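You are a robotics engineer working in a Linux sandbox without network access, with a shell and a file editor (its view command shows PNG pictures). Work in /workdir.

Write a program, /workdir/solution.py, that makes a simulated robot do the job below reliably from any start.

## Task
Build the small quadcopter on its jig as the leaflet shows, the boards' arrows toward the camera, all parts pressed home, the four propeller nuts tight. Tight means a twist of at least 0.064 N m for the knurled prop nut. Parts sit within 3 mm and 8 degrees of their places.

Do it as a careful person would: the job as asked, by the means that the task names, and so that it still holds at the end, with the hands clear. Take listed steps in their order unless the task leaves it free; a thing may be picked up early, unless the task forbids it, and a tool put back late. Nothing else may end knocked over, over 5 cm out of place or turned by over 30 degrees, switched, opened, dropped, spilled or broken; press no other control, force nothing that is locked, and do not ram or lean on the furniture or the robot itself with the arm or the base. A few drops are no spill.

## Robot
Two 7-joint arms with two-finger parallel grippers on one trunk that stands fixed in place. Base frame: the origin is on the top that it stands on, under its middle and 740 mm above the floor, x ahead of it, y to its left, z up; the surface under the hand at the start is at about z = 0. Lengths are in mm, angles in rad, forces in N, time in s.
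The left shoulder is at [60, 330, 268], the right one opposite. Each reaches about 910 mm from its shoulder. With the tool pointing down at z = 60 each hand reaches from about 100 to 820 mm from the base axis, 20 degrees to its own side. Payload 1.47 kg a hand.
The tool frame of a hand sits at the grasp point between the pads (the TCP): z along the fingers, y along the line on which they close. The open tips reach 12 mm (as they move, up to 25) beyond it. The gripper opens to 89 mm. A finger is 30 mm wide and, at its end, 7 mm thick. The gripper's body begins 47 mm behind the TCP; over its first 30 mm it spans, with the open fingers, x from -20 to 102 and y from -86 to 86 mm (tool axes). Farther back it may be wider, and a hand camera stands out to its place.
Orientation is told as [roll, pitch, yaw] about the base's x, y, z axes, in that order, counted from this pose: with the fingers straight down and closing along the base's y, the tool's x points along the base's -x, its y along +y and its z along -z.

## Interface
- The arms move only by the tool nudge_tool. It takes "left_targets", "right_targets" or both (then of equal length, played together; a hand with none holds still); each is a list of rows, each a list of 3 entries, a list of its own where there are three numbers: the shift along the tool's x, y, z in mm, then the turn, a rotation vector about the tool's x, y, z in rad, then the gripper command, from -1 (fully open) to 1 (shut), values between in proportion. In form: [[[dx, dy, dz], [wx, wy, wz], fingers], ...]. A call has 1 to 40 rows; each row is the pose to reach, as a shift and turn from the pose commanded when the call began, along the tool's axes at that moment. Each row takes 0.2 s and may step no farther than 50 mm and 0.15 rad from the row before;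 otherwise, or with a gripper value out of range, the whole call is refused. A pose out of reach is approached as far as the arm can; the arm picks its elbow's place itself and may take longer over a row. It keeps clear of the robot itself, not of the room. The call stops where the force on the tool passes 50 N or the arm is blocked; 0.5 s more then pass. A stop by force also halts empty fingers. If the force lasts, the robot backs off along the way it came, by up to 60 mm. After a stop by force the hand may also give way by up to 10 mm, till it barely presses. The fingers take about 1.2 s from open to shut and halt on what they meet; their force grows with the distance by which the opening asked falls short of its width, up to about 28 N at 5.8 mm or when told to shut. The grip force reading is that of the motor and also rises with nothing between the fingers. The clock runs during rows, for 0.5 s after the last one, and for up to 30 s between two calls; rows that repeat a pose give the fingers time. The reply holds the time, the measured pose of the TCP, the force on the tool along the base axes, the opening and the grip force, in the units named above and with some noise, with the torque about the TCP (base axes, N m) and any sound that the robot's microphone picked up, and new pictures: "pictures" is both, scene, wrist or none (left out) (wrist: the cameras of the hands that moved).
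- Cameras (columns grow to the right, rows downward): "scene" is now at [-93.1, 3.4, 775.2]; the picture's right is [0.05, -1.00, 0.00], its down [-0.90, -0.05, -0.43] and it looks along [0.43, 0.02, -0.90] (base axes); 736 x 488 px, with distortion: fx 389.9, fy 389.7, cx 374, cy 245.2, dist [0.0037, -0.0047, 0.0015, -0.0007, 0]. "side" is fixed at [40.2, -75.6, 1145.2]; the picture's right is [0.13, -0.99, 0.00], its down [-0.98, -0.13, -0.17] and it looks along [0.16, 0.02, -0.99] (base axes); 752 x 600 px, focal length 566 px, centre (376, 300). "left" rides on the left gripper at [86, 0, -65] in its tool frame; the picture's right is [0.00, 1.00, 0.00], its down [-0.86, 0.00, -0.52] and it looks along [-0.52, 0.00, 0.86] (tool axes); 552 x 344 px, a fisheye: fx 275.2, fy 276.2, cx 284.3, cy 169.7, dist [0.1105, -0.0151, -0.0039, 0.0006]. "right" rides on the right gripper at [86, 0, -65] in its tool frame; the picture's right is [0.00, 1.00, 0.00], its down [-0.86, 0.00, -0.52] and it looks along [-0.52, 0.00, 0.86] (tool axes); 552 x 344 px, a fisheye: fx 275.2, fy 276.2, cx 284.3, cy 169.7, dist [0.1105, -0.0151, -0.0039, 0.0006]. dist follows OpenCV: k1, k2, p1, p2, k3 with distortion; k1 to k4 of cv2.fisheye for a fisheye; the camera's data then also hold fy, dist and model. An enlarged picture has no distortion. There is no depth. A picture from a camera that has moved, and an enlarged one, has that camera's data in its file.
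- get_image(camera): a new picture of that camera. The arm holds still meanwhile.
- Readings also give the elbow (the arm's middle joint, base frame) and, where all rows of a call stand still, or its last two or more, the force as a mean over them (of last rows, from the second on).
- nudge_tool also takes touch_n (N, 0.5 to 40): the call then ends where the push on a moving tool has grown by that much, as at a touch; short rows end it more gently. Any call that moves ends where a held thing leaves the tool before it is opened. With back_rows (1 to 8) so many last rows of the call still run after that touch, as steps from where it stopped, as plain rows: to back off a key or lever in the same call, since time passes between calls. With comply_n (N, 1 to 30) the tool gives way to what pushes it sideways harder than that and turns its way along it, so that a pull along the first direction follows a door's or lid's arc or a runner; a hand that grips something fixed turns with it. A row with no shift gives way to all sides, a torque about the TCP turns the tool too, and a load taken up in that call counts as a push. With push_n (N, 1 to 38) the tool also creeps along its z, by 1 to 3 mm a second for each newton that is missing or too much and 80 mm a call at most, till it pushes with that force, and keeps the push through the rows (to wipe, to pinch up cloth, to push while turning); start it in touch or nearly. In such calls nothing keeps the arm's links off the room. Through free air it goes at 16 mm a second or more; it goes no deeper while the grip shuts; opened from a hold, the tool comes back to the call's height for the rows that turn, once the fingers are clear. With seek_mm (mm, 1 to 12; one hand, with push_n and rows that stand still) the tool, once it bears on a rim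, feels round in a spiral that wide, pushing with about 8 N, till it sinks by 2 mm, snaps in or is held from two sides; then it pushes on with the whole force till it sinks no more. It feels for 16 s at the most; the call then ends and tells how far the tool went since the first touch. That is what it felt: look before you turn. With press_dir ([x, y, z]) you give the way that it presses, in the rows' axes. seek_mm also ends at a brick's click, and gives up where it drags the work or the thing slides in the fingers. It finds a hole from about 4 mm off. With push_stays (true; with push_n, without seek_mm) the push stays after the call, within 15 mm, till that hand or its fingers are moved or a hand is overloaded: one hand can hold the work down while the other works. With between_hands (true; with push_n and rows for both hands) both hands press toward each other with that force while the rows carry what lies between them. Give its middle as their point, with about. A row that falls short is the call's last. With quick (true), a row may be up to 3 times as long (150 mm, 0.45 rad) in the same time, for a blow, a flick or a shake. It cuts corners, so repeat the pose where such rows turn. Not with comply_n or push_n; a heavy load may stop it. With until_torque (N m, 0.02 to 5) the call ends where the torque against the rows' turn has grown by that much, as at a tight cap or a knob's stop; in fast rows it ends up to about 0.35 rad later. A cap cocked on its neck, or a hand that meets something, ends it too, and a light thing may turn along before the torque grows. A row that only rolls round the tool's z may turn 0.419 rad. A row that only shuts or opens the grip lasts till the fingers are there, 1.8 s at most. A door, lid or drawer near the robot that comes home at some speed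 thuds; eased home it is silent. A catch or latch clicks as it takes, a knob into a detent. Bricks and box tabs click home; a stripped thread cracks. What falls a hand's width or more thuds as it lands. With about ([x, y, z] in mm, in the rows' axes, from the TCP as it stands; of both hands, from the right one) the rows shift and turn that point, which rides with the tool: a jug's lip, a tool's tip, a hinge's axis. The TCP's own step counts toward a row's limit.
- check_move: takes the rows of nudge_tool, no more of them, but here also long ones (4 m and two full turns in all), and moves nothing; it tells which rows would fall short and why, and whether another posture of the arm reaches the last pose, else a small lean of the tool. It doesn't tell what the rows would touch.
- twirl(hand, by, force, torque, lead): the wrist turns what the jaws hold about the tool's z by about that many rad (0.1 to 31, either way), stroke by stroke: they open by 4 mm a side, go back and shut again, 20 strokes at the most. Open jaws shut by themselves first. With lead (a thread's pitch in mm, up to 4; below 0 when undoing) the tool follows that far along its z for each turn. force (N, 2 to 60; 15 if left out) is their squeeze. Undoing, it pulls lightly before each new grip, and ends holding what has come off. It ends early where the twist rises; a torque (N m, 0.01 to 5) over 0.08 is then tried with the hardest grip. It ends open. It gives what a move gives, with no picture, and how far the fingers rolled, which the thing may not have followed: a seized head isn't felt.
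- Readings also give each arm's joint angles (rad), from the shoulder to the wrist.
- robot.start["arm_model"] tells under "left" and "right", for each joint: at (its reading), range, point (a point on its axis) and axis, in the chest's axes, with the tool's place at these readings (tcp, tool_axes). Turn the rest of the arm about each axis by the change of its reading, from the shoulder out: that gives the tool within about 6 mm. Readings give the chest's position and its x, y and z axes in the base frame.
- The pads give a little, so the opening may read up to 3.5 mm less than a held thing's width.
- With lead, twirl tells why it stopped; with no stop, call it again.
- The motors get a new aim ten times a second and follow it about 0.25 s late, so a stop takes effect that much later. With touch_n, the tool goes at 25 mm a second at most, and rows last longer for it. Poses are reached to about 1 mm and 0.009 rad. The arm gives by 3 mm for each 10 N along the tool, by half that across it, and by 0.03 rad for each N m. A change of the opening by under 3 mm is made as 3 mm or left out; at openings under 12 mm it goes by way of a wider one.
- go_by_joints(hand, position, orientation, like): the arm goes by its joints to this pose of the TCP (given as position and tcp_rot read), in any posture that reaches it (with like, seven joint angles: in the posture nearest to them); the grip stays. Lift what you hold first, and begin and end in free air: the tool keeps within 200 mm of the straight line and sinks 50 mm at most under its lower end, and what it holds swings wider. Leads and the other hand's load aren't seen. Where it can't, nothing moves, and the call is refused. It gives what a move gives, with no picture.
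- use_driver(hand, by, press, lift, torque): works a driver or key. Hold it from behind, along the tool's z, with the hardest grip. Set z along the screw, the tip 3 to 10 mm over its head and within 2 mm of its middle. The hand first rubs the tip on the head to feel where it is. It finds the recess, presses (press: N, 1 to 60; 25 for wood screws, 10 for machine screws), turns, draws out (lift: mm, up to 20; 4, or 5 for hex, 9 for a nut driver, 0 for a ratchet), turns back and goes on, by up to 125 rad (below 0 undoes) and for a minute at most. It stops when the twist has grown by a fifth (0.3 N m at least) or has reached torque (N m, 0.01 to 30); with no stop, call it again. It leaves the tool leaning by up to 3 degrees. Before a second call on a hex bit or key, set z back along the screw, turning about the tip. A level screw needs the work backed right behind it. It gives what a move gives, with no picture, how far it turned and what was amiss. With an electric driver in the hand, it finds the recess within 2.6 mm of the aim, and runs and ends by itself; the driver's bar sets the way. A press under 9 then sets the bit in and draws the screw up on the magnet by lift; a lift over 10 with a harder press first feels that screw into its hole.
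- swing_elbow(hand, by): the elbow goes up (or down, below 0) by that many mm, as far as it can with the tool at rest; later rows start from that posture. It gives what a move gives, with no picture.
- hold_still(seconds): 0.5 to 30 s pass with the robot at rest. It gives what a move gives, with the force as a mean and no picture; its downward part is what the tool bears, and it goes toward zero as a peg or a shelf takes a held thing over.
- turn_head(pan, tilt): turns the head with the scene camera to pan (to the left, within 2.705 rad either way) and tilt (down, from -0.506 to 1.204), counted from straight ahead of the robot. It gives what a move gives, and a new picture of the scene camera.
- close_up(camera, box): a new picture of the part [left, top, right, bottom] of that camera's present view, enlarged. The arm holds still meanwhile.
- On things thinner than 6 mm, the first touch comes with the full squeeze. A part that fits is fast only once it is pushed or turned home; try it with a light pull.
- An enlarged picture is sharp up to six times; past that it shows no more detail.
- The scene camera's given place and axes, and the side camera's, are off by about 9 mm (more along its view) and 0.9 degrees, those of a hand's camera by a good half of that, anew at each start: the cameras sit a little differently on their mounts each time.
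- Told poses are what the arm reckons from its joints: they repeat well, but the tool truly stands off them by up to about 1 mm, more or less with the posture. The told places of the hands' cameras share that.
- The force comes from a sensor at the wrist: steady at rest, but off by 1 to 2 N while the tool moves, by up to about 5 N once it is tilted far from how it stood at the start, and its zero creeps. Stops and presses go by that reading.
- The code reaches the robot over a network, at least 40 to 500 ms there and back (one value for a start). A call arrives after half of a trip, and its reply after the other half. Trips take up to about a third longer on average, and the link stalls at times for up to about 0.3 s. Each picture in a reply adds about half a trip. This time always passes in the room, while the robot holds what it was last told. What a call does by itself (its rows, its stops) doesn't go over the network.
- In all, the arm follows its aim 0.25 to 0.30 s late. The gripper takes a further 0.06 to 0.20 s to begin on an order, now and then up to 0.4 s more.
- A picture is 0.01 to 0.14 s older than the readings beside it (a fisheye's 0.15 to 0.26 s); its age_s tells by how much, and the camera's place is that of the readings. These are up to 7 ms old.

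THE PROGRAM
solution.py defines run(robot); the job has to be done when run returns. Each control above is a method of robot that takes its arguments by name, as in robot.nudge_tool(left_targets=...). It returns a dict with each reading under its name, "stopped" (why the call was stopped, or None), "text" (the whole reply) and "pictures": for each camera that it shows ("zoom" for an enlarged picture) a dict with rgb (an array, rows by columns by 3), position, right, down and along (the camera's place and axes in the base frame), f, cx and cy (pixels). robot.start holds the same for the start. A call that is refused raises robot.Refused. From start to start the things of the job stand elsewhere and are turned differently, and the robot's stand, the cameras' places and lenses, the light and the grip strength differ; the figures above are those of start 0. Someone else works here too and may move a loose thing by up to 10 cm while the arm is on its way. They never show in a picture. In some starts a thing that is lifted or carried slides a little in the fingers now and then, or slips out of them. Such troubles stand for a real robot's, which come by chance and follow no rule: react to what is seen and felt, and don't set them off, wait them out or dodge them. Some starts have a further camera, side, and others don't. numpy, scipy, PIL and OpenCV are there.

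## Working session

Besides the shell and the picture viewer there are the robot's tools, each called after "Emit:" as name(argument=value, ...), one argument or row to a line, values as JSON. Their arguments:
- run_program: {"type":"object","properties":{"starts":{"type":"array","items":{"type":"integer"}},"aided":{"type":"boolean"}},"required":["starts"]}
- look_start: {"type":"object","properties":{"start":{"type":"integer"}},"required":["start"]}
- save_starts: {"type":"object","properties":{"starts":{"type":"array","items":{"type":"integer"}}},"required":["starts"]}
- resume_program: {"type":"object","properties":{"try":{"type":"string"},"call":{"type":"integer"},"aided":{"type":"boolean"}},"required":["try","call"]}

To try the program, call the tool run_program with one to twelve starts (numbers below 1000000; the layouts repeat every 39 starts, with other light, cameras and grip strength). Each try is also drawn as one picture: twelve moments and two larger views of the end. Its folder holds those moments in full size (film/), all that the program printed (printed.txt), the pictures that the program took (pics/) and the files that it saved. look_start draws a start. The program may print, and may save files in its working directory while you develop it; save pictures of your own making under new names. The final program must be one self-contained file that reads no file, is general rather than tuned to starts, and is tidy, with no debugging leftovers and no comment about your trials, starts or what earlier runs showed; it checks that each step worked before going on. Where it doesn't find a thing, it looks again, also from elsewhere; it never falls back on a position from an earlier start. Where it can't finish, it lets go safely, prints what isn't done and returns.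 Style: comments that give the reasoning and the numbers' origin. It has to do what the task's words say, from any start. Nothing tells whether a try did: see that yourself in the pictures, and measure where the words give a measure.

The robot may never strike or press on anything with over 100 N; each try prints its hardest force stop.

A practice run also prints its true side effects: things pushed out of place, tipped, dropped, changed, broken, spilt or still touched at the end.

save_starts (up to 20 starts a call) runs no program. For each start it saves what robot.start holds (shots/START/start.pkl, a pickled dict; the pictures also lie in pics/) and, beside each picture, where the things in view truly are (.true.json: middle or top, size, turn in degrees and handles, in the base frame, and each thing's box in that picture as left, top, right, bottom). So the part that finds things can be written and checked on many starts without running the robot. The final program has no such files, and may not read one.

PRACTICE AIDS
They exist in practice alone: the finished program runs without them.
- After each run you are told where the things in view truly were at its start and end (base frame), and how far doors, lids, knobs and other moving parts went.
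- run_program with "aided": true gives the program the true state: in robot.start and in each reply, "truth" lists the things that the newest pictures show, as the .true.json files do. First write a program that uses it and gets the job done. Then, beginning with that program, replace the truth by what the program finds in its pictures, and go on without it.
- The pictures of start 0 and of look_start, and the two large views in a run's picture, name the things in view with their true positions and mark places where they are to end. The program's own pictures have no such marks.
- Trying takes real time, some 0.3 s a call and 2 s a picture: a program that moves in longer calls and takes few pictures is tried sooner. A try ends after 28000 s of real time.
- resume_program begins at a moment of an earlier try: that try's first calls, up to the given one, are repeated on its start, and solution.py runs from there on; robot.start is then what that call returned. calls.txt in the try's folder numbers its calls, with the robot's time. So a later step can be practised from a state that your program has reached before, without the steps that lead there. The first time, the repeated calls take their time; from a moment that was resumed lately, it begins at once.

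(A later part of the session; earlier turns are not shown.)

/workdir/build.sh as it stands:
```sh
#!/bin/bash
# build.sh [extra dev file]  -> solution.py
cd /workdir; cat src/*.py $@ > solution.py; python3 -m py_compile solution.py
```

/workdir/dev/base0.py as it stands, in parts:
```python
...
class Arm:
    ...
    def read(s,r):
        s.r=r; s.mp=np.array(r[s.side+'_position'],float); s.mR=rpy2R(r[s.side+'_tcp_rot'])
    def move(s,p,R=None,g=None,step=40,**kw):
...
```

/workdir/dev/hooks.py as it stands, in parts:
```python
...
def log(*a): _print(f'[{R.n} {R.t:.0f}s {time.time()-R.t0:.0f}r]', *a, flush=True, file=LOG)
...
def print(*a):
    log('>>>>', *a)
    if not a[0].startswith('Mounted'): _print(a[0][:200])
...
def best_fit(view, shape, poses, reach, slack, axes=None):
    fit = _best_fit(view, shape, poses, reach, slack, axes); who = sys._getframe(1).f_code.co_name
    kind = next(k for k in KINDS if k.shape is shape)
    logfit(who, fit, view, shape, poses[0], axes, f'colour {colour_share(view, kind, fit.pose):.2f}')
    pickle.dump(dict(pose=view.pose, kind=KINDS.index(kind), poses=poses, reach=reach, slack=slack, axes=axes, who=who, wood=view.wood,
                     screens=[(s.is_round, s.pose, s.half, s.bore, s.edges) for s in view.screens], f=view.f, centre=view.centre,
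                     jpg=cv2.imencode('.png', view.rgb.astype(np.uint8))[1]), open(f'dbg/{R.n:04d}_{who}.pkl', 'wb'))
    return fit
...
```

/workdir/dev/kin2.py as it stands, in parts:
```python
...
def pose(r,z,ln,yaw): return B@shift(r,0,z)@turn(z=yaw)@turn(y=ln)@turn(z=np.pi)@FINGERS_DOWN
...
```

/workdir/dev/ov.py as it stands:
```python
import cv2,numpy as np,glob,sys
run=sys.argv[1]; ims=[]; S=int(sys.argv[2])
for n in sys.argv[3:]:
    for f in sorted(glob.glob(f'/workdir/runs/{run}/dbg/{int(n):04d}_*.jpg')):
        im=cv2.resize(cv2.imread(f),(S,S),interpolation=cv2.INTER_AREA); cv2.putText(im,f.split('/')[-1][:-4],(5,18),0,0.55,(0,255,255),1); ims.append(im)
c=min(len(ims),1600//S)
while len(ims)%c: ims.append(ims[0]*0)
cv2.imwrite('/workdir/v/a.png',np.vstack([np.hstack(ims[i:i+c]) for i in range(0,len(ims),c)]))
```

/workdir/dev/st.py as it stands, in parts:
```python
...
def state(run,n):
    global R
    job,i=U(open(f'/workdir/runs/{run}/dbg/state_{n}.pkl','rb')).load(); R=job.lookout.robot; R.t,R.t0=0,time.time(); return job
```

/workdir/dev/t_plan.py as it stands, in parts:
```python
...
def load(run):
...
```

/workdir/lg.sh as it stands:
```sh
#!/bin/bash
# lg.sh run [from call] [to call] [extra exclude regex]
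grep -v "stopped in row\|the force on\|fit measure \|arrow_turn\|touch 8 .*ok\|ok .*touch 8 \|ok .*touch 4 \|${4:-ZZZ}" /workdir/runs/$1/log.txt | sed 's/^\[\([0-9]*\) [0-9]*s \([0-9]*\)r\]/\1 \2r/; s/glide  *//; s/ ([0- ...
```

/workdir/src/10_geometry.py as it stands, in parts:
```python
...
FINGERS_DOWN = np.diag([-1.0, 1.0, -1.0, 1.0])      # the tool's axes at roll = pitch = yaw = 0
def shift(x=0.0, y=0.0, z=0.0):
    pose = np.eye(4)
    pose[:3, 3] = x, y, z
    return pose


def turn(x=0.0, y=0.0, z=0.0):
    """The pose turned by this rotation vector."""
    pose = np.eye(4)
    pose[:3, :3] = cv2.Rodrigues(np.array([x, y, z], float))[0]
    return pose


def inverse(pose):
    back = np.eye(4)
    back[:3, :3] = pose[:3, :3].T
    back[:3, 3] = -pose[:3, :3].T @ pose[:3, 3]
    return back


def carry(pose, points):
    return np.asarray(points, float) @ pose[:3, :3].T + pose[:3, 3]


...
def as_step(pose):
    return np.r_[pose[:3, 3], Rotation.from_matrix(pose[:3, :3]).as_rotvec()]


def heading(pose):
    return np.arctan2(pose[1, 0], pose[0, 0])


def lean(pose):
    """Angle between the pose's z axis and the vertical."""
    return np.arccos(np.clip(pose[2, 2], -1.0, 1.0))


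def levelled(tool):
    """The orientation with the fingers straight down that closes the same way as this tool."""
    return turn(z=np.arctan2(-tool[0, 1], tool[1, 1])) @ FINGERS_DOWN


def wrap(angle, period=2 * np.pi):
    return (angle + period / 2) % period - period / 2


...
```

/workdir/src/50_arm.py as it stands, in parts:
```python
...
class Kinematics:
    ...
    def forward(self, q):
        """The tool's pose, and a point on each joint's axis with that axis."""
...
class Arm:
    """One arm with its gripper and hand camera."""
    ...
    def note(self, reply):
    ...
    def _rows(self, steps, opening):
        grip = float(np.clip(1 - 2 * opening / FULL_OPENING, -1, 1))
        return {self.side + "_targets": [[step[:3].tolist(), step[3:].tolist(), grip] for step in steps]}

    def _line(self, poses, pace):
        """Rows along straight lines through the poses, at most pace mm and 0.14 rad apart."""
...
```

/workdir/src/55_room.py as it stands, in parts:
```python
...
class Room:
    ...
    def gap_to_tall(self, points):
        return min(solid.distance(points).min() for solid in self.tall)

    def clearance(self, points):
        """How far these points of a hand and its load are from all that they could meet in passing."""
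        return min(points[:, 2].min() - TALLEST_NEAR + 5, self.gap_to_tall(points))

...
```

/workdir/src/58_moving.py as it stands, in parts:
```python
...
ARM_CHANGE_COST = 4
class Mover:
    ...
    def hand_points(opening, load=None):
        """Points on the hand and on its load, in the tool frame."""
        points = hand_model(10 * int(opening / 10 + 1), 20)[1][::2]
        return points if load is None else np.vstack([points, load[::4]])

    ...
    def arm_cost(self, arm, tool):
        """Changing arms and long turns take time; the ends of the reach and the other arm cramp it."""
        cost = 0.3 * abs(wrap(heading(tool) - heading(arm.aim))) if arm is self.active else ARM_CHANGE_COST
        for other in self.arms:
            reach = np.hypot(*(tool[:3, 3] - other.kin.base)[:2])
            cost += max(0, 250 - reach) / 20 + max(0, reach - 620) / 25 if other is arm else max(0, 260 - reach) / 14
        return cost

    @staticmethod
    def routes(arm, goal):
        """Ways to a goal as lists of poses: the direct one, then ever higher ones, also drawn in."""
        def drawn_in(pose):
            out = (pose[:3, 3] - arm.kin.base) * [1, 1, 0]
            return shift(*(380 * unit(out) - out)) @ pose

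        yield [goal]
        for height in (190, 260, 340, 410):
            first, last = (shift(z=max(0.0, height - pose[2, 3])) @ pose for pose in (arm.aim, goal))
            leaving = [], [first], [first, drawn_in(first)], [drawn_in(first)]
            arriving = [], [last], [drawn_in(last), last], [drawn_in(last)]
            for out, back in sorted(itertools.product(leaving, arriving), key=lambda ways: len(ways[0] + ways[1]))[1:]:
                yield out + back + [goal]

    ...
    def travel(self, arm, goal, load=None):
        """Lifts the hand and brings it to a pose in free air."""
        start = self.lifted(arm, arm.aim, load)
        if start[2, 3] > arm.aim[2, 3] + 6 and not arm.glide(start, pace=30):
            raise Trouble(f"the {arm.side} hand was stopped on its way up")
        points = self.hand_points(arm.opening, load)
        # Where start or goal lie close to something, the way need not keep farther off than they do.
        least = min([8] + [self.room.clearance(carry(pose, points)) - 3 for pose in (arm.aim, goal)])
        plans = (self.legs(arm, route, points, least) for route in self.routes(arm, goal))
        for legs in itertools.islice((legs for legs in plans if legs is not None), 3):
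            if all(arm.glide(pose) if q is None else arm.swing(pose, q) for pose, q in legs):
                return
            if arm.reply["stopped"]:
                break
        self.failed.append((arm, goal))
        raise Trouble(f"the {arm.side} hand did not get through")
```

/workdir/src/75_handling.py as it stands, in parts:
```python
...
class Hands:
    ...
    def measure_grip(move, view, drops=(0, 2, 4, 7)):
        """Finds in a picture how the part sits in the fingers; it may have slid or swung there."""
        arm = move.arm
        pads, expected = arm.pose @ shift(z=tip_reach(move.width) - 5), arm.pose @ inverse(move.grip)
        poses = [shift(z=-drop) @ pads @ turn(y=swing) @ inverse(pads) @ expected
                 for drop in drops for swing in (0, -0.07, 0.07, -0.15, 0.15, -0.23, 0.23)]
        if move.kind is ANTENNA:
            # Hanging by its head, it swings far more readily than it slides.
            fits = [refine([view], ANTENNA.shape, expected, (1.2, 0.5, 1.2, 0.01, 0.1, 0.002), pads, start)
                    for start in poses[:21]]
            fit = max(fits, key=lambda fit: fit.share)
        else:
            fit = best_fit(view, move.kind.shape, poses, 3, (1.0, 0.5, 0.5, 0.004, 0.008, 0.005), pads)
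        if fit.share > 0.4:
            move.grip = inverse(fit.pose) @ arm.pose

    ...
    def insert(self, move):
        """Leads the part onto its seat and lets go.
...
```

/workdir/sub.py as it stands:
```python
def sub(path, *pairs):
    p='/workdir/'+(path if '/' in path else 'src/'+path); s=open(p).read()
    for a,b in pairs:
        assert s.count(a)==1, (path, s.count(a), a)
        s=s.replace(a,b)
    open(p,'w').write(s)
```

View /workdir/v/a.png

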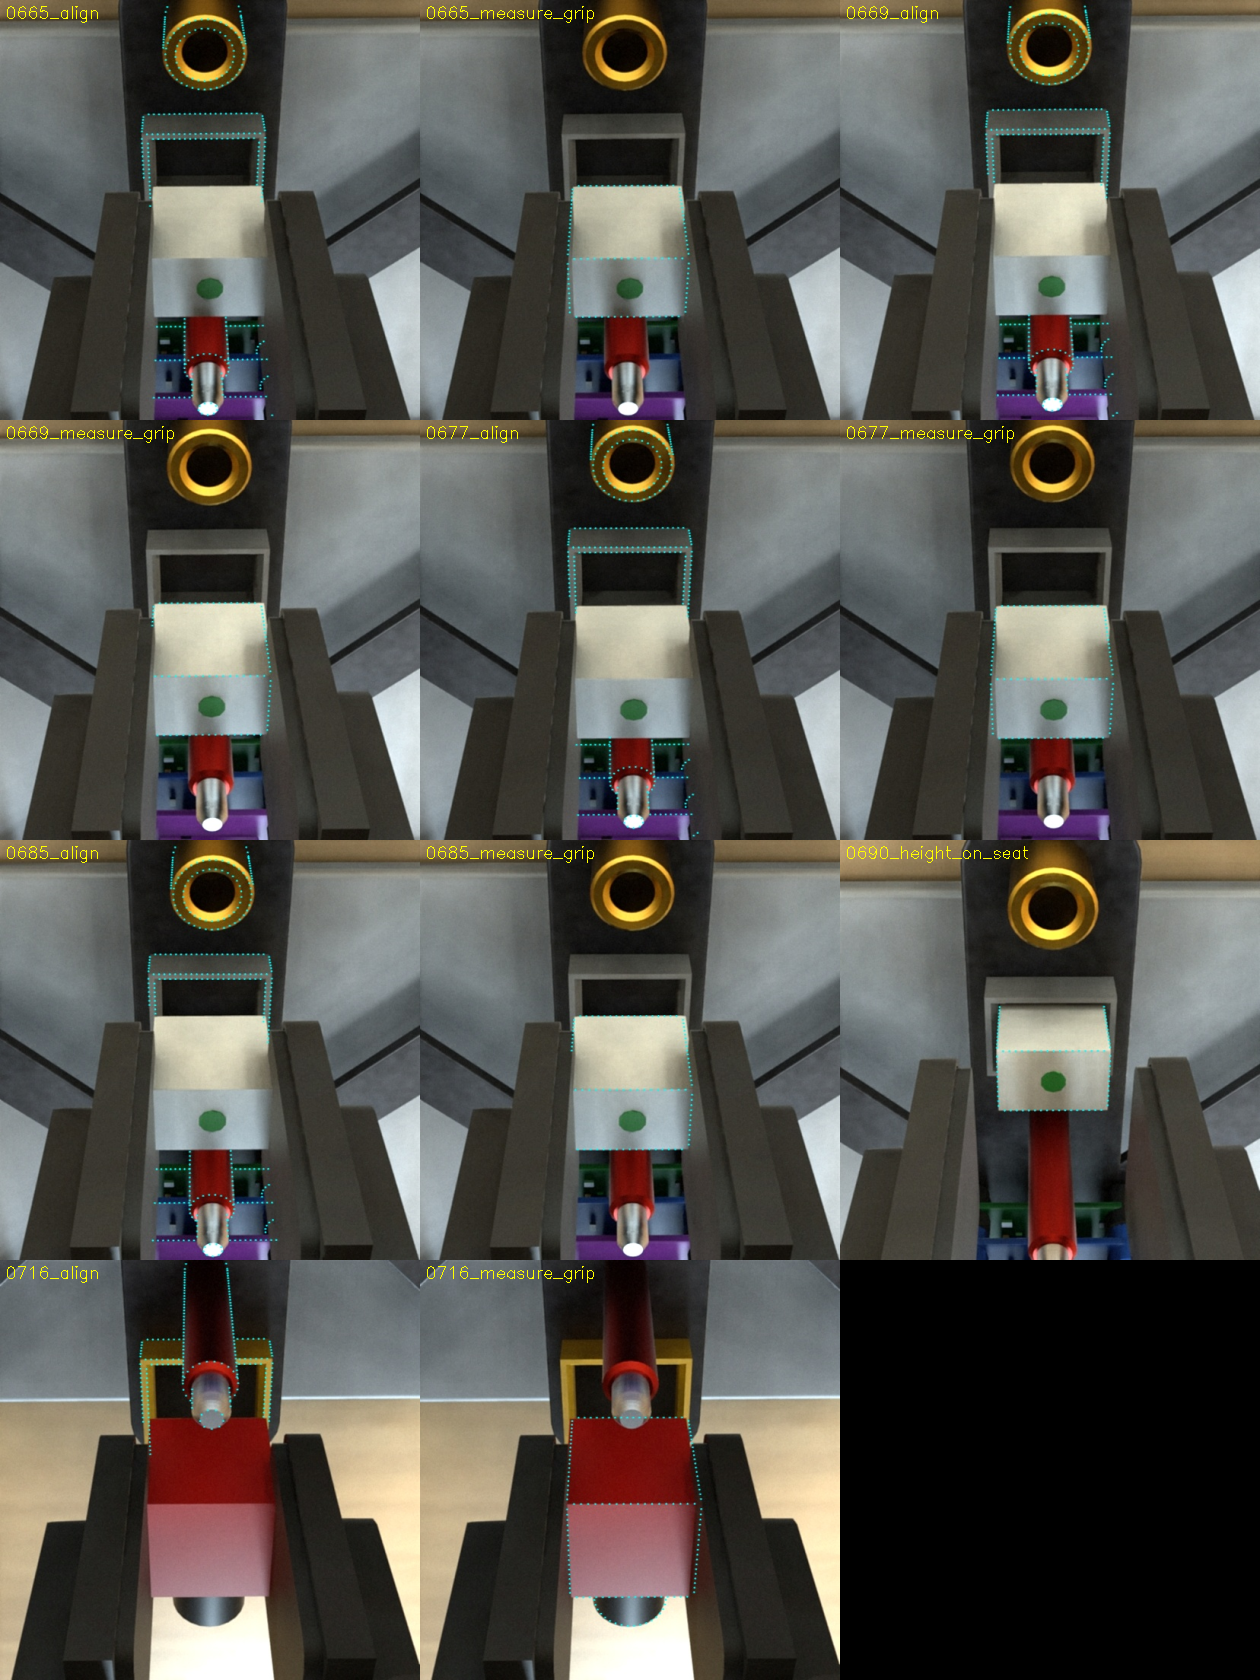

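```bash
cd /workdir; grep -h -c xx /dev/null; for f in runs/019*/log.txt runs/02*/log.txt; do grep -H 'did not go down' $f | cut -c1-120; done; echo; W=170 ./lg.sh 026_start61 0 9999 | grep -B4 -A4 'did not go down' | head -40; W=170 ./lg.sh 019_start90 0 9999 | grep -B4 -A4 'propeller did not go down' | head -50
```

```text
0
runs/019_start92/log.txt:[519 745s 1072r] >>>> The orange propeller did not go down; leading it on anew.
runs/019_start92/log.txt:[853 1718s 2406r] >>>> The battery did not go down; leading it on anew.
runs/021_start129/log.txt:[776 900s 1247r] >>>> The orange propeller did not go down; leading it on anew.
runs/021_start129/log.txt:[780 907s 1258r] >>>> The orange propeller did not go down; leading it on anew.
runs/021_start129/log.txt:[831 995s 1365r] >>>> The orange propeller did not go down; leading it on anew.
runs/021_start129/log.txt:[835 1002s 1375r] >>>> The orange propeller did not go down; leading it on anew.
runs/021_start129/log.txt:[839 1009s 1385r] >>>> The orange propeller did not go down; leading it on anew.
runs/024_start75/log.txt:[458 859s 1022r] >>>> The camera did not go down; leading it on anew.
runs/024_start75/log.txt:[462 866s 1029r] >>>> The camera did not go down; leading it on anew.
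runs/024_start75/log.txt:[506 957s 1120r] >>>> The antenna did not go down; leading it on anew.
runs/024_start75/log.txt:[557 1058s 1230r] >>>> The antenna did not go down; leading it on anew.
runs/026_start68/log.txt:[667 1038s 1182r] >>>> The receiver did not go down; leading it on anew.
runs/026_start68/log.txt:[671 1044s 1193r] >>>> The receiver did not go down; leading it on anew.
runs/026_start68/log.txt:[675 1051s 1205r] >>>> The receiver did not go down; leading it on anew.
runs/026_start68/log.txt:[679 1058s 1214r] >>>> The receiver did not go down; leading it on anew.
runs/026_start68/log.txt:[683 1064s 1224r] >>>> The receiver did not go down; leading it on anew.
```

```bash
cd /workdir; cat > dev/exp13.py <<'E'

RESUME, STEPS = ('026_start68', 453), (3,)
_swing = Arm.swing
count = [0]
def swing(arm, pose, q):
    r = _swing(arm, pose, q)
    if not r:
        count[0] += 1
        log('from', arm.q, 'to', q)
        log('pose', pose[:3, 3], 'x', pose[:3, 0], 'z', pose[:3, 2])
        log('links', np.rint(arm.kin.forward(q)[1]).tolist())
        log(arm.robot.check_move(**arm._line([pose], 1000))['text'][-400:])
        log(arm.robot.check_move(**arm._rows([as_step(inverse(arm.aim) @ pose)], arm.opening))['text'][-400:])
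        if count[0] == 3:
            angles = Rotation.from_matrix((pose @ FINGERS_DOWN)[:3, :3]).as_euler("xyz")
            try:
                arm.note(arm.robot.go_by_joints(hand=arm.side, position=pose[:3, 3].tolist(), orientation=angles.tolist()))
                log('free posture', arm.q)
                for i in range(4): log(arm.robot.check_move(**arm._rows([as_step(inverse(arm.pose) @ pose @ turn(z=0.3 * i))], arm.opening))['text'][-400:])
            except arm.robot.Refused as e: log('refused without like')
            raise SystemExit
    return r
Arm.swing = swing
E
./build.sh dev/hooks.py dev/exp13.py
```

```text
(no output)
```

Emit:
resume_program(
  try="026_start68",
  call=453,
)

```text
start 68: the program ran to its end; ended at 686 s after 29 calls; force stops 0; side effects: cq receiver is still touched; picture: runs/027_start68/film.png
truly, at the start (base frame, mm): speed control board middle [-2.0, -217.0, 5.0], turned -104.0 degrees; flight control board middle [191.0, -251.0, 5.0], turned -122.0 degrees; video board middle [104.0, 31.0, 5.0], turned 76.0 degrees; orange propeller middle [405.0, -88.0, 20.0], turned -13.0 degrees; teal propeller middle [383.0, -185.0, 20.0], turned -13.0 degrees; orange propeller middle [372.0, -234.0, 20.0], turned -13.0 degrees; teal propeller middle [394.0, -137.0, 20.0], turned -13.0 degrees; camera middle [326.0, -21.0, 11.0], turned 91.0 degrees; receiver middle [215.0, -111.0, 6.0], turned -178.0 degrees; battery deck middle [553.0, 332.0, 7.0], turned -21.0 degrees; small battery middle [478.0, 22.0, 12.0], turned 167.0 degrees; antenna middle [302.0, -308.0, 7.0], turned 42.0 degrees; propeller guard middle [227.0, 321.0, 15.0], turned -127.0 degrees; knurled prop nut middle [127.0,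 123.0, 7.0], turned 67.0 degrees; propeller guard middle [277.0, 468.0, 15.0], turned 41.0 degrees; knurled prop nut middle [444.0, -349.0, 7.0], turned 57.0 degrees
truly, at the end (base frame, mm): speed control board middle [345.0, 114.0, 29.0], turned -103.0 degrees; flight control board middle [345.0, 114.0, 38.0], turned -103.0 degrees; video board middle [344.0, 114.0, 47.0], turned -103.0 degrees; orange propeller middle [405.0, -88.0, 20.0], turned -13.0 degrees; teal propeller middle [383.0, -185.0, 20.0], turned -13.0 degrees; orange propeller middle [372.0, -234.0, 20.0], turned -13.0 degrees; teal propeller middle [394.0, -137.0, 20.0], turned -13.0 degrees; camera middle [326.0, -21.0, 11.0], turned 91.0 degrees; receiver middle [210.0, -1.0, 169.0], turned -120.0 degrees; battery deck middle [553.0, 332.0, 7.0], turned -21.0 degrees; small battery middle [478.0, 22.0, 12.0], turned 167.0 degrees; antenna middle [302.0, -308.0, 7.0], turned 42.0 degrees; propeller guard middle [227.0, 321.0, 15.0], turned -127.0 degrees; knurled prop nut middle [127.0, 123.0, 7.0], turned 67.0 degrees; propeller guard middle [277.0, 468.0, 15.0], turned 41.0 degrees; knurled prop nut middle [444.0, -349.0, 7.0], turned 57.0 degrees
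```

```bash
cd /workdir; cat runs/027_start68/log.txt | cut -c1-330; python3 - <<'E'
import pickle,numpy as np
np.set_printoptions(precision=2,suppress=True)
d=pickle.load(open('/workdir/shots/0/start.pkl','rb')); print(np.array(d['arm_model']['left']['range']))
E
grep -B3 -A3 'orange propeller did not' runs/021_start129/log.txt runs/019_start92/log.txt | cut -c1-150 | head -50
```

```text
[453 0s 0r] ==== step 3 receiver at x -60, y 0 of the frame
[457 659s 6r] look_round left [ 214. -111.    6.] nut[168,-16,7]79 nut[134,-104,7]79 rece[214,-111,6]79 (2r)
[458 659s 8r]   fit measure 0.88 [-0.03 -0.21 -0.11  0.03 -0.01  0.14] 
[458 659s 8r] led_turn 0.69 (0r)
[458 659s 8r] next_move left rece[214,-111,6]79 cost 6.0 w 18 margin 5.0 lean 0.74->0.62 goal [231.25 -40.99   1.25] TABLE (8r)
[463 668s 16r]   fit pick 1.00 [-0.47  0.78 -0.01  0.06 -0.   -0.12] colour 1.00
[465 673s 18r] glide     ok   touch 4 off [ 0.09  0.06 -0.  ] F [0.3, 0.3, 0.4] w 28.5 sq 0.0 (2r)
[467 676s 21r] pick width 18.0 force 27.5 (13r)
[468 677s 24r] REFUSED go_by_joints it found no way there; nothing moved
[468 677s 24r] swing FAILED to [247.33 -50.27 133.63] at [212.4 -93.9 132.8] (1r)
[468 677s 24r] from [ 1.09 -0.08  0.21  2.56  1.95  0.18  1.02] to [ 0.97  0.4   0.    1.8   0.25  1.51 -2.79]
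[468 677s 24r] pose [247.33 -50.27 133.63] x [-0.7   0.41  0.58] z [-0.5   0.29 -0.81]
[468 677s 24r] links [[60.0, 330.0, 268.0], [60.0, 330.0, 268.0], [125.0, 235.0, 538.0], [153.0, 195.0, 517.0], [335.0, -70.0, 376.0], [335.0, -70.0, 376.0], [323.0, -94.0, 255.0]]
[469 677s 24r] every row is in reach
[470 677s 25r] every row is in reach
[470 677s 26r] REFUSED go_by_joints it found no way there; nothing moved
[470 677s 26r] swing FAILED to [247.33 -50.27 190.  ] at [212.4 -93.9 132.8] (1r)
[470 677s 26r] from [ 1.09 -0.08  0.21  2.56  1.95  0.18  1.02] to [ 0.96  0.34  0.    1.73  0.25  1.64 -2.76]
[470 677s 26r] pose [247.33 -50.27 190.  ] x [-0.7   0.41  0.58] z [-0.5   0.29 -0.81]
[470 677s 26r] links [[60.0, 330.0, 268.0], [60.0, 330.0, 268.0], [116.0, 250.0, 545.0], [144.0, 209.0, 527.0], [336.0, -69.0, 432.0], [336.0, -69.0, 432.0], [323.0, -94.0, 312.0]]
[471 677s 27r] every row is in reach
[472 677s 27r] every row is in reach
[472 677s 28r] REFUSED go_by_joints it found no way there; nothing moved
[472 677s 28r] swing FAILED to [227.96 -10.92 190.  ] at [212.4 -93.9 132.8] (1r)
[472 677s 28r] from [ 1.09 -0.08  0.21  2.56  1.95  0.18  1.02] to [ 0.95  0.2   0.    1.92  0.25  1.6  -2.78]
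[472 677s 28r] pose [227.96 -10.92 190.  ] x [-0.7   0.41  0.58] z [-0.5   0.29 -0.81]
[472 677s 28r] links [[60.0, 330.0, 268.0], [60.0, 330.0, 268.0], [94.0, 283.0, 555.0], [123.0, 241.0, 545.0], [316.0, -30.0, 432.0], [316.0, -30.0, 432.0], [303.0, -54.0, 312.0]]
[473 677s 29r] every row is in reach
[474 677s 29r] every row is in reach
[475 684s 35r] free posture [ 2.1   0.7  -1.43  1.86  0.69  1.88  3.05]
[476 684s 35r] every row is in reach
[477 684s 36r] every row is in reach
[478 684s 36r] every row is in reach
[479 684s 36r] every row is in reach
[[-3.05  3.05]
 [-2.02  2.06]
 [-3.05  3.05]
 [-0.05  3.16]
 [-3.05  3.05]
 [-1.66  3.11]
 [-3.05  3.05]]
runs/021_start129/log.txt-[774 895s 1239r]   fit align 0.51 [ 0.24 -0.56 -0.51 -0.19 -0.23 -0.08] 
runs/021_start129/log.txt-[776 900s 1247r] nudge_tool ["stopped in row 10 (left hand): the force on the tool changed by as much as was asked; the comm
runs/021_start129/log.txt-[776 900s 1247r] glide     stop touch 14 off [ 0.72  0.5  28.41] F [0.3, 0.6, 0.3] w 13.4 sq 28.3 (5r)
runs/021_start129/log.txt:[776 900s 1247r] >>>> The orange propeller did not go down; leading it on anew.
runs/021_start129/log.txt-[778 902s 1251r]   fit measure_grip 0.84 [-0.81  0.06 -0.03  0.01  0.02 -0.  ] colour 1.00
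runs/021_start129/log.txt-[778 902s 1252r]   fit align 0.57 [ 0.51 -0.06 -0.14  0.02 -0.17 -0.17] 
runs/021_start129/log.txt-[780 907s 1258r] nudge_tool ["stopped in row 10 (left hand): the force on the tool changed by as much as was asked; the comm
runs/021_start129/log.txt-[780 907s 1258r] glide     stop touch 14 off [ 0.7  -0.22 27.98] F [-0.3, 0.2, 0.2] w 13.4 sq 27.2 (4r)
runs/021_start129/log.txt:[780 907s 1258r] >>>> The orange propeller did not go down; leading it on anew.
runs/021_start129/log.txt-[782 909s 1263r]   fit measure_grip 0.88 [ 0.04  0.22  0.23  0.03 -0.01 -0.  ] colour 1.00
runs/021_start129/log.txt-[782 909s 1264r]   fit align 0.53 [ 0.32 -0.33 -0.59 -0.09 -0.22 -0.06] 
runs/021_start129/log.txt-[784 918s 1277r] nudge_tool ["stopped in row 25 (left hand): the force on the tool changed by as much as was asked; the comm
--
runs/021_start129/log.txt-[829 989s 1359r]   fit align 0.77 [-0.11  0.55 -0.1   0.05 -0.02  0.05] 
runs/021_start129/log.txt-[831 995s 1365r] nudge_tool ["stopped in row 10 (right hand): the force on the tool changed by as much as was asked; the com
runs/021_start129/log.txt-[831 995s 1365r] glide     stop touch 14 off [ 0.5   0.25 28.25] F [-0.6, -0.6, 0.6] w 13.4 sq 28.0 (4r)
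runs/021_start129/log.txt:[831 995s 1365r] >>>> The orange propeller did not go down; leading it on anew.
runs/021_start129/log.txt-[833 996s 1369r]   fit measure_grip 0.94 [0.08 0.1  0.21 0.04 0.   0.  ] colour 0.76
runs/021_start129/log.txt-[833 996s 1370r]   fit align 0.75 [ 0.04  0.67  0.06  0.04 -0.03  0.06] 
runs/021_start129/log.txt-[835 1002s 1375r] nudge_tool ["stopped in row 10 (right hand): the force on the tool changed by as much as was asked; the co
runs/021_start129/log.txt-[835 1002s 1375r] glide     stop touch 14 off [ 0.3  -0.12 27.68] F [-0.6, -0.5, 0.7] w 13.4 sq 27.7 (3r)
runs/021_start129/log.txt:[835 1002s 1375r] >>>> The orange propeller did not go down; leading it on anew.
runs/021_start129/log.txt-[837 1004s 1379r]   fit measure_grip 0.94 [-0.28 -0.08 -0.05  0.05 -0.07 -0.  ] colour 0.76
runs/021_start129/log.txt-[837 1004s 1380r]   fit align 0.76 [ 0.14  0.64  0.17  0.04 -0.02  0.1 ] 
runs/021_start129/log.txt-[839 1009s 1385r] nudge_tool ["stopped in row 10 (right hand): the force on the tool changed by as much as was asked; the co
runs/021_start129/log.txt-[839 1009s 1385r] glide     stop touch 14 off [ 0.9   0.6  28.93] F [-0.1, -0.1, 0.4] w 13.4 sq 27.3 (4r)
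runs/021_start129/log.txt:[839 1009s 1385r] >>>> The orange propeller did not go down; leading it on anew.
runs/021_start129/log.txt-[841 1010s 1389r]   fit measure_grip 0.96 [-0.22  0.03  0.02  0.04 -0.05 -0.  ] colour 0.87
runs/021_start129/log.txt-[841 1010s 1390r]   fit align 0.78 [ 0.02  0.43 -0.05  0.06 -0.01  0.1 ] 
runs/021_start129/log.txt-[843 1019s 1399r] nudge_tool ["stopped in row 24 (right hand): the force on the tool changed by as much as was asked; the co
--
runs/019_start92/log.txt-[517 740s 1067r]   fit align 0.38 [-0.14  0.16  0.22 -0.01  0.28 -0.17] 
runs/019_start92/log.txt-[519 745s 1072r] nudge_tool ["stopped in row 9 (left hand): the force on the tool changed by as much as was asked; the comman
runs/019_start92/log.txt-[519 745s 1072r] glide     stop touch 14 off [ 0.16 -0.63 28.23] F [0.2, 0.0, 0.2] w 13.7 sq 27.6 (3r)
runs/019_start92/log.txt:[519 745s 1072r] >>>> The orange propeller did not go down; leading it on anew.
runs/019_start92/log.txt-[521 746s 1075r]   fit measure_grip 0.93 [ 0.02  0.36  0.26  0.05 -0.06 -0.  ] colour 0.87
runs/019_start92/log.txt-[521 746s 1076r]   fit align 0.68 [-0.55 -0.36  0.24  0.05  0.16  0.02] 
runs/019_start92/log.txt-[523 754s 1084r] nudge_tool ["stopped in row 25 (left hand): the force on the tool changed by as much as was asked; the comma
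```

```bash
cd /workdir; export OMP_NUM_THREADS=1 OPENBLAS_NUM_THREADS=1; cat dev/st.py; head -5 runs/026_start68/calls.txt | cut -c1-400; grep go_by runs/026_start68/calls.txt | head -3 | cut -c1-400; cat > dev/t_sw.py <<'E'
exec(open('/workdir/dev/st.py').read())
job,i=state('026_start68',453); arm=job.mover.arms[0]; room=job.mover.room
a=np.array([ 1.09,-0.08,0.21,2.56,1.95,0.18,1.02]); b=np.array([ 0.97,0.4,0.,1.8,0.25,1.51,-2.79])
for s in np.linspace(0,1,11):
    T,P,A=arm.kin.forward(a+s*(b-a)); pts=carry(T,job.mover.hand_points(18))
    print(round(s,1),T[:3,3],T[:3,2],T[:3,0],'clear',round(room.clearance(pts)),round(room.gap_to_tall(pts)),P[4],P[6])
E
python3 dev/t_sw.py
```

```text
import sys, os, glob, time
os.makedirs('/tmp/off', exist_ok=True); os.chdir('/tmp/off')
exec(open('/workdir/dev/dv.py').read()); exec(open('/workdir/dev/hooks.py').read()); print=_print
def state(run,n):
    global R
    job,i=U(open(f'/workdir/runs/{run}/dbg/state_{n}.pkl','rb')).load(); R=job.lookout.robot; R.t,R.t0=0,time.time(); return job
1 5.7 s go_by_joints
2 11.3 s go_by_joints
3 12.6 s turn_head
4 13.5 s close_up
5 14.2 s close_up
1 5.7 s go_by_joints
2 11.3 s go_by_joints
14 22.7 s go_by_jointsTraceback (most recent call last):
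  File "/workdir/dev/t_sw.py", line 2, in <module>
    job,i=state('026_start68',453); arm=job.mover.arms[0]; room=job.mover.room
    ^^^^^
TypeError: cannot unpack non-iterable Job object
```

```bash
cd /workdir; export OMP_NUM_THREADS=1 OPENBLAS_NUM_THREADS=1; sed -i 's/^job,i=state/job=state/' dev/t_sw.py; python3 dev/t_sw.py; ls runs/026_start68 | head -20
```

```text
0.0 [210.1  -94.09 132.16] [ 0.03 -0.67 -0.74] [-0.03  0.74 -0.67] clear 21 86 [139.6   40.09 341.21] [206.     6.65 242.95]
0.1 [ 202.77 -134.12  148.67] [-0.09 -0.71 -0.7 ] [ 0.47  0.58 -0.66] clear 34 102 [155.72  23.75 347.52] [215.88 -27.32 252.89]
0.2 [ 192.76 -163.78  161.89] [-0.21 -0.72 -0.67] [ 0.83  0.23 -0.51] clear 46 91 [173.01   8.48 353.23] [223.9  -56.68 261.88]
0.3 [ 182.19 -182.56  170.48] [-0.32 -0.68 -0.66] [ 0.95 -0.21 -0.25] clear 56 66 [191.31  -5.63 358.34] [230.82 -80.78 269.05]
0.4 [ 173.34 -190.4   173.74] [-0.43 -0.61 -0.67] [ 0.79 -0.61  0.04] clear 59 59 [210.47 -18.54 362.85] [237.55 -99.23 273.77]
0.5 [ 168.39 -187.69  171.73] [-0.51 -0.51 -0.69] [ 0.43 -0.85  0.3 ] clear 55 55 [230.33 -30.21 366.78] [ 245.09 -111.86  275.69]
0.6 [ 169.27 -175.14  165.33] [-0.57 -0.38 -0.73] [-0.03 -0.88  0.48] clear 49 65 [250.73 -40.63 370.15] [ 254.44 -118.66  274.86]
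0.7 [ 177.39 -153.78  156.17] [-0.59 -0.23 -0.77] [-0.46 -0.69  0.56] clear 41 64 [271.5  -49.8  372.98] [ 266.45 -119.85  271.75]
0.8 [ 193.5  -124.88  146.48] [-0.59 -0.06 -0.81] [-0.74 -0.35  0.57] clear 33 88 [292.47 -57.73 375.32] [ 281.76 -115.79  267.17]
0.9 [217.54 -89.96 138.82] [-0.55  0.11 -0.82] [-0.82  0.06  0.56] clear 27 128 [313.47 -64.45 377.19] [ 300.7  -106.98  262.25]
1.0 [248.59 -50.76 135.84] [-0.5   0.29 -0.82] [-0.71  0.41  0.58] clear 25 145 [334.35 -70.01 378.62] [323.19 -94.09 258.3 ]
calls.txt
dbg
film
film.png
log.txt
pics
printed.txt
solution.py
```

```bash
cd /workdir; python3 dev/ov.py 021_start129 480 774 829 841; grep -h -A1 'fit measure_grip' runs/026_start6[18]/log.txt | grep align | awk '{print $6}' | tr '\n' ' '
```

```text
0.95 0.90 0.77 0.95 0.98 0.68 0.74 0.78 0.62 0.62 0.85 0.82 0.73 0.69 0.81 0.84 0.46 0.56 0.40 0.96 0.82 0.80 0.92 0.92 0.92 0.94 0.91 0.91 0.97 0.73 0.82 0.63 0.55 0.76 0.58 0.72 0.76 0.83 0.71 0.80 0.80 0.74 0.66 
```

View /workdir/v/a.png

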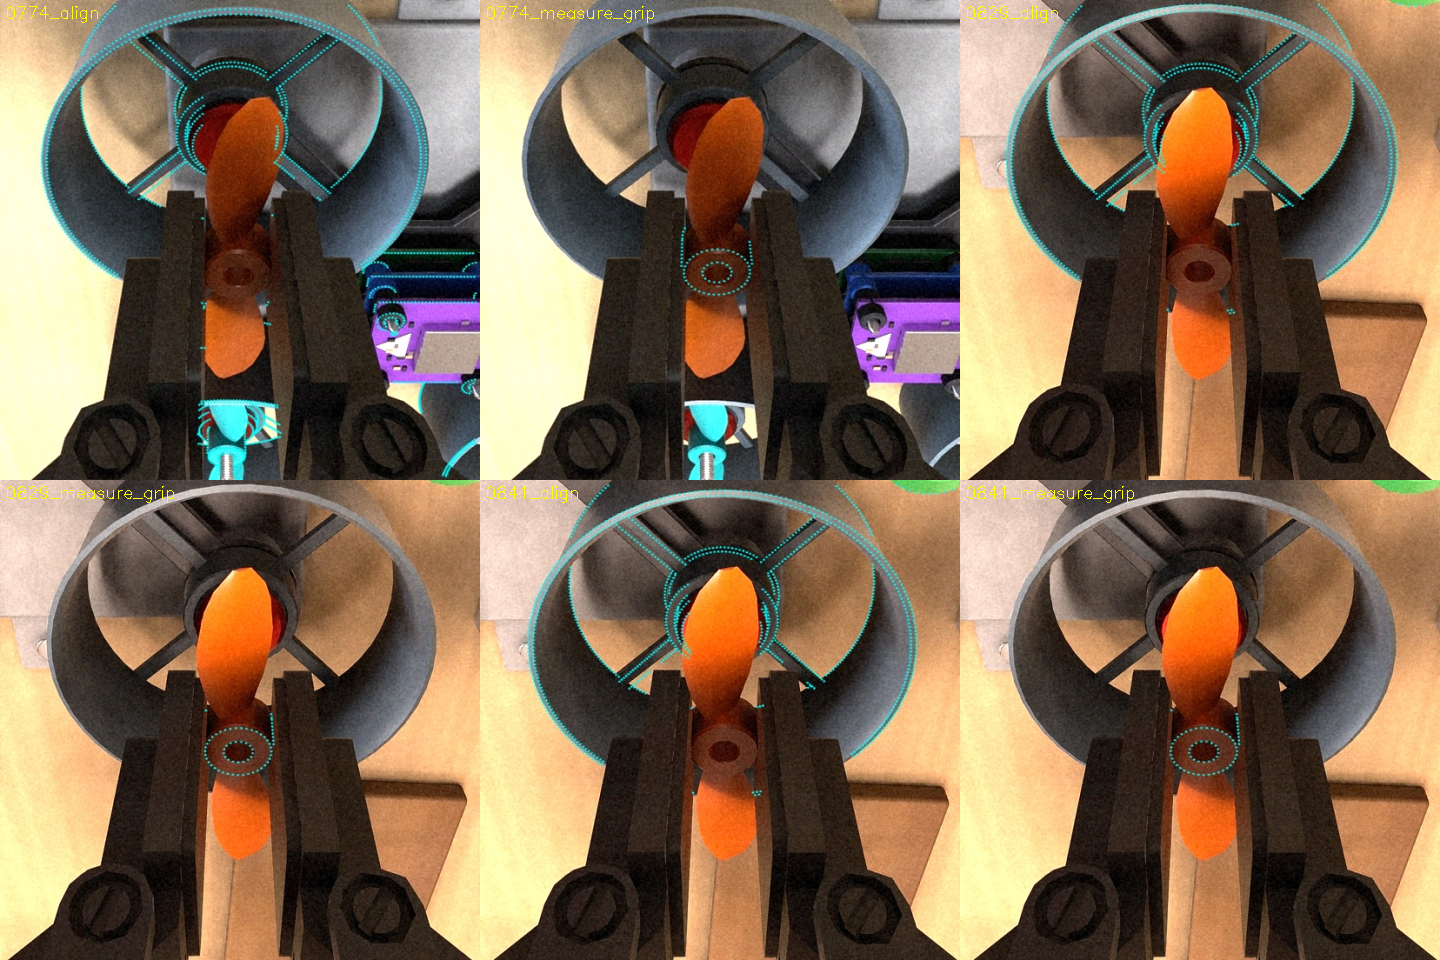

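```bash
cd /workdir; cat src/10_geometry.py | sed -n 1,75p
```

```text
import collections
import contextlib
import copy
import functools
import heapq
import itertools

import cv2
import numpy as np
from scipy import ndimage, spatial
from scipy.optimize import least_squares
from scipy.spatial.transform import Rotation

# ---------------------------------------------------------------------------------------------
# Poses: 4x4 matrices, lengths in mm.
# ---------------------------------------------------------------------------------------------

FINGERS_DOWN = np.diag([-1.0, 1.0, -1.0, 1.0])      # the tool's axes at roll = pitch = yaw = 0


def shift(x=0.0, y=0.0, z=0.0):
    pose = np.eye(4)
    pose[:3, 3] = x, y, z
    return pose


def turn(x=0.0, y=0.0, z=0.0):
    """The pose turned by this rotation vector."""
    pose = np.eye(4)
    pose[:3, :3] = cv2.Rodrigues(np.array([x, y, z], float))[0]
    return pose


def inverse(pose):
    back = np.eye(4)
    back[:3, :3] = pose[:3, :3].T
    back[:3, 3] = -pose[:3, :3].T @ pose[:3, 3]
    return back


def carry(pose, points):
    return np.asarray(points, float) @ pose[:3, :3].T + pose[:3, 3]


def as_pose(step):
    """Six numbers (shift, rotation vector) as a pose."""
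    return shift(*step[:3]) @ turn(*step[3:])


def as_step(pose):
    return np.r_[pose[:3, 3], Rotation.from_matrix(pose[:3, :3]).as_rotvec()]


def heading(pose):
    return np.arctan2(pose[1, 0], pose[0, 0])


def lean(pose):
    """Angle between the pose's z axis and the vertical."""
    return np.arccos(np.clip(pose[2, 2], -1.0, 1.0))


def levelled(tool):
    """The orientation with the fingers straight down that closes the same way as this tool."""
    return turn(z=np.arctan2(-tool[0, 1], tool[1, 1])) @ FINGERS_DOWN


def wrap(angle, period=2 * np.pi):
    return (angle + period / 2) % period - period / 2


def unit(vectors):
    return vectors / np.maximum(np.linalg.norm(vectors, axis=-1, keepdims=True), 1e-9)
```

```bash
cd /workdir; python3 - <<'E'
import sys; sys.path.insert(0,'/workdir')
from sub import sub
sub('58_moving.py',
('''        """Changing arms and long turns take time; the ends of the reach and the other arm cramp it."""
        cost = 0.3 * abs(wrap(heading(tool) - heading(arm.aim))) if arm is self.active else ARM_CHANGE_COST
''','''        """Changing arms and long turns take time; the ends of the reach and the other arm cramp it.

        So does the head's pole, which the forearm passes at x = -85. An arm that has failed is liked less.
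        """
        cost = 0.3 * abs(wrap(heading(tool) - heading(arm.aim))) if arm is self.active else ARM_CHANGE_COST
        forearm = np.linspace(arm.kin.base, tool[:3, 3], 12)
        cost += max(0, 190 - np.hypot(forearm[:, 0] + 85, forearm[:, 1]).min()) / 12
        cost += 2 * sum(other is arm for other, _ in self.failed)
'''),
('''        """Ways to a goal as lists of poses: the direct one, then ever higher ones, also drawn in."""
''','''        """Ways to a goal as lists of poses: the direct one, then ever higher ones, also drawn in.

        A tilted hand swings out wide as the wrist turns, so it may be set upright for the way.
        """
'''),
('''            leaving = [], [first]''','''            if min(lean(first), lean(last)) < np.pi - 0.3:
                yield [shift(*pose[:3, 3]) @ levelled(pose) for pose in (first, last)] + [goal]
            leaving = [], [first]'''),
('if legs is not None), 3):','if legs is not None), 6):'))
sub('75_handling.py',
('''            fit = best_fit(view, move.kind.shape, poses, 3, (1.0, 0.5, 0.5, 0.004, 0.008, 0.005), pads)''',
'''            # Its height is known from where it lay, and that tells how far along the sight it is.
            fit = best_fit(view, move.kind.shape, poses, 3, (1.0, 0.5, 0.2, 0.004, 0.008, 0.005), pads)'''))
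E
./build.sh dev/hooks.py
```

```text
(no output)
```

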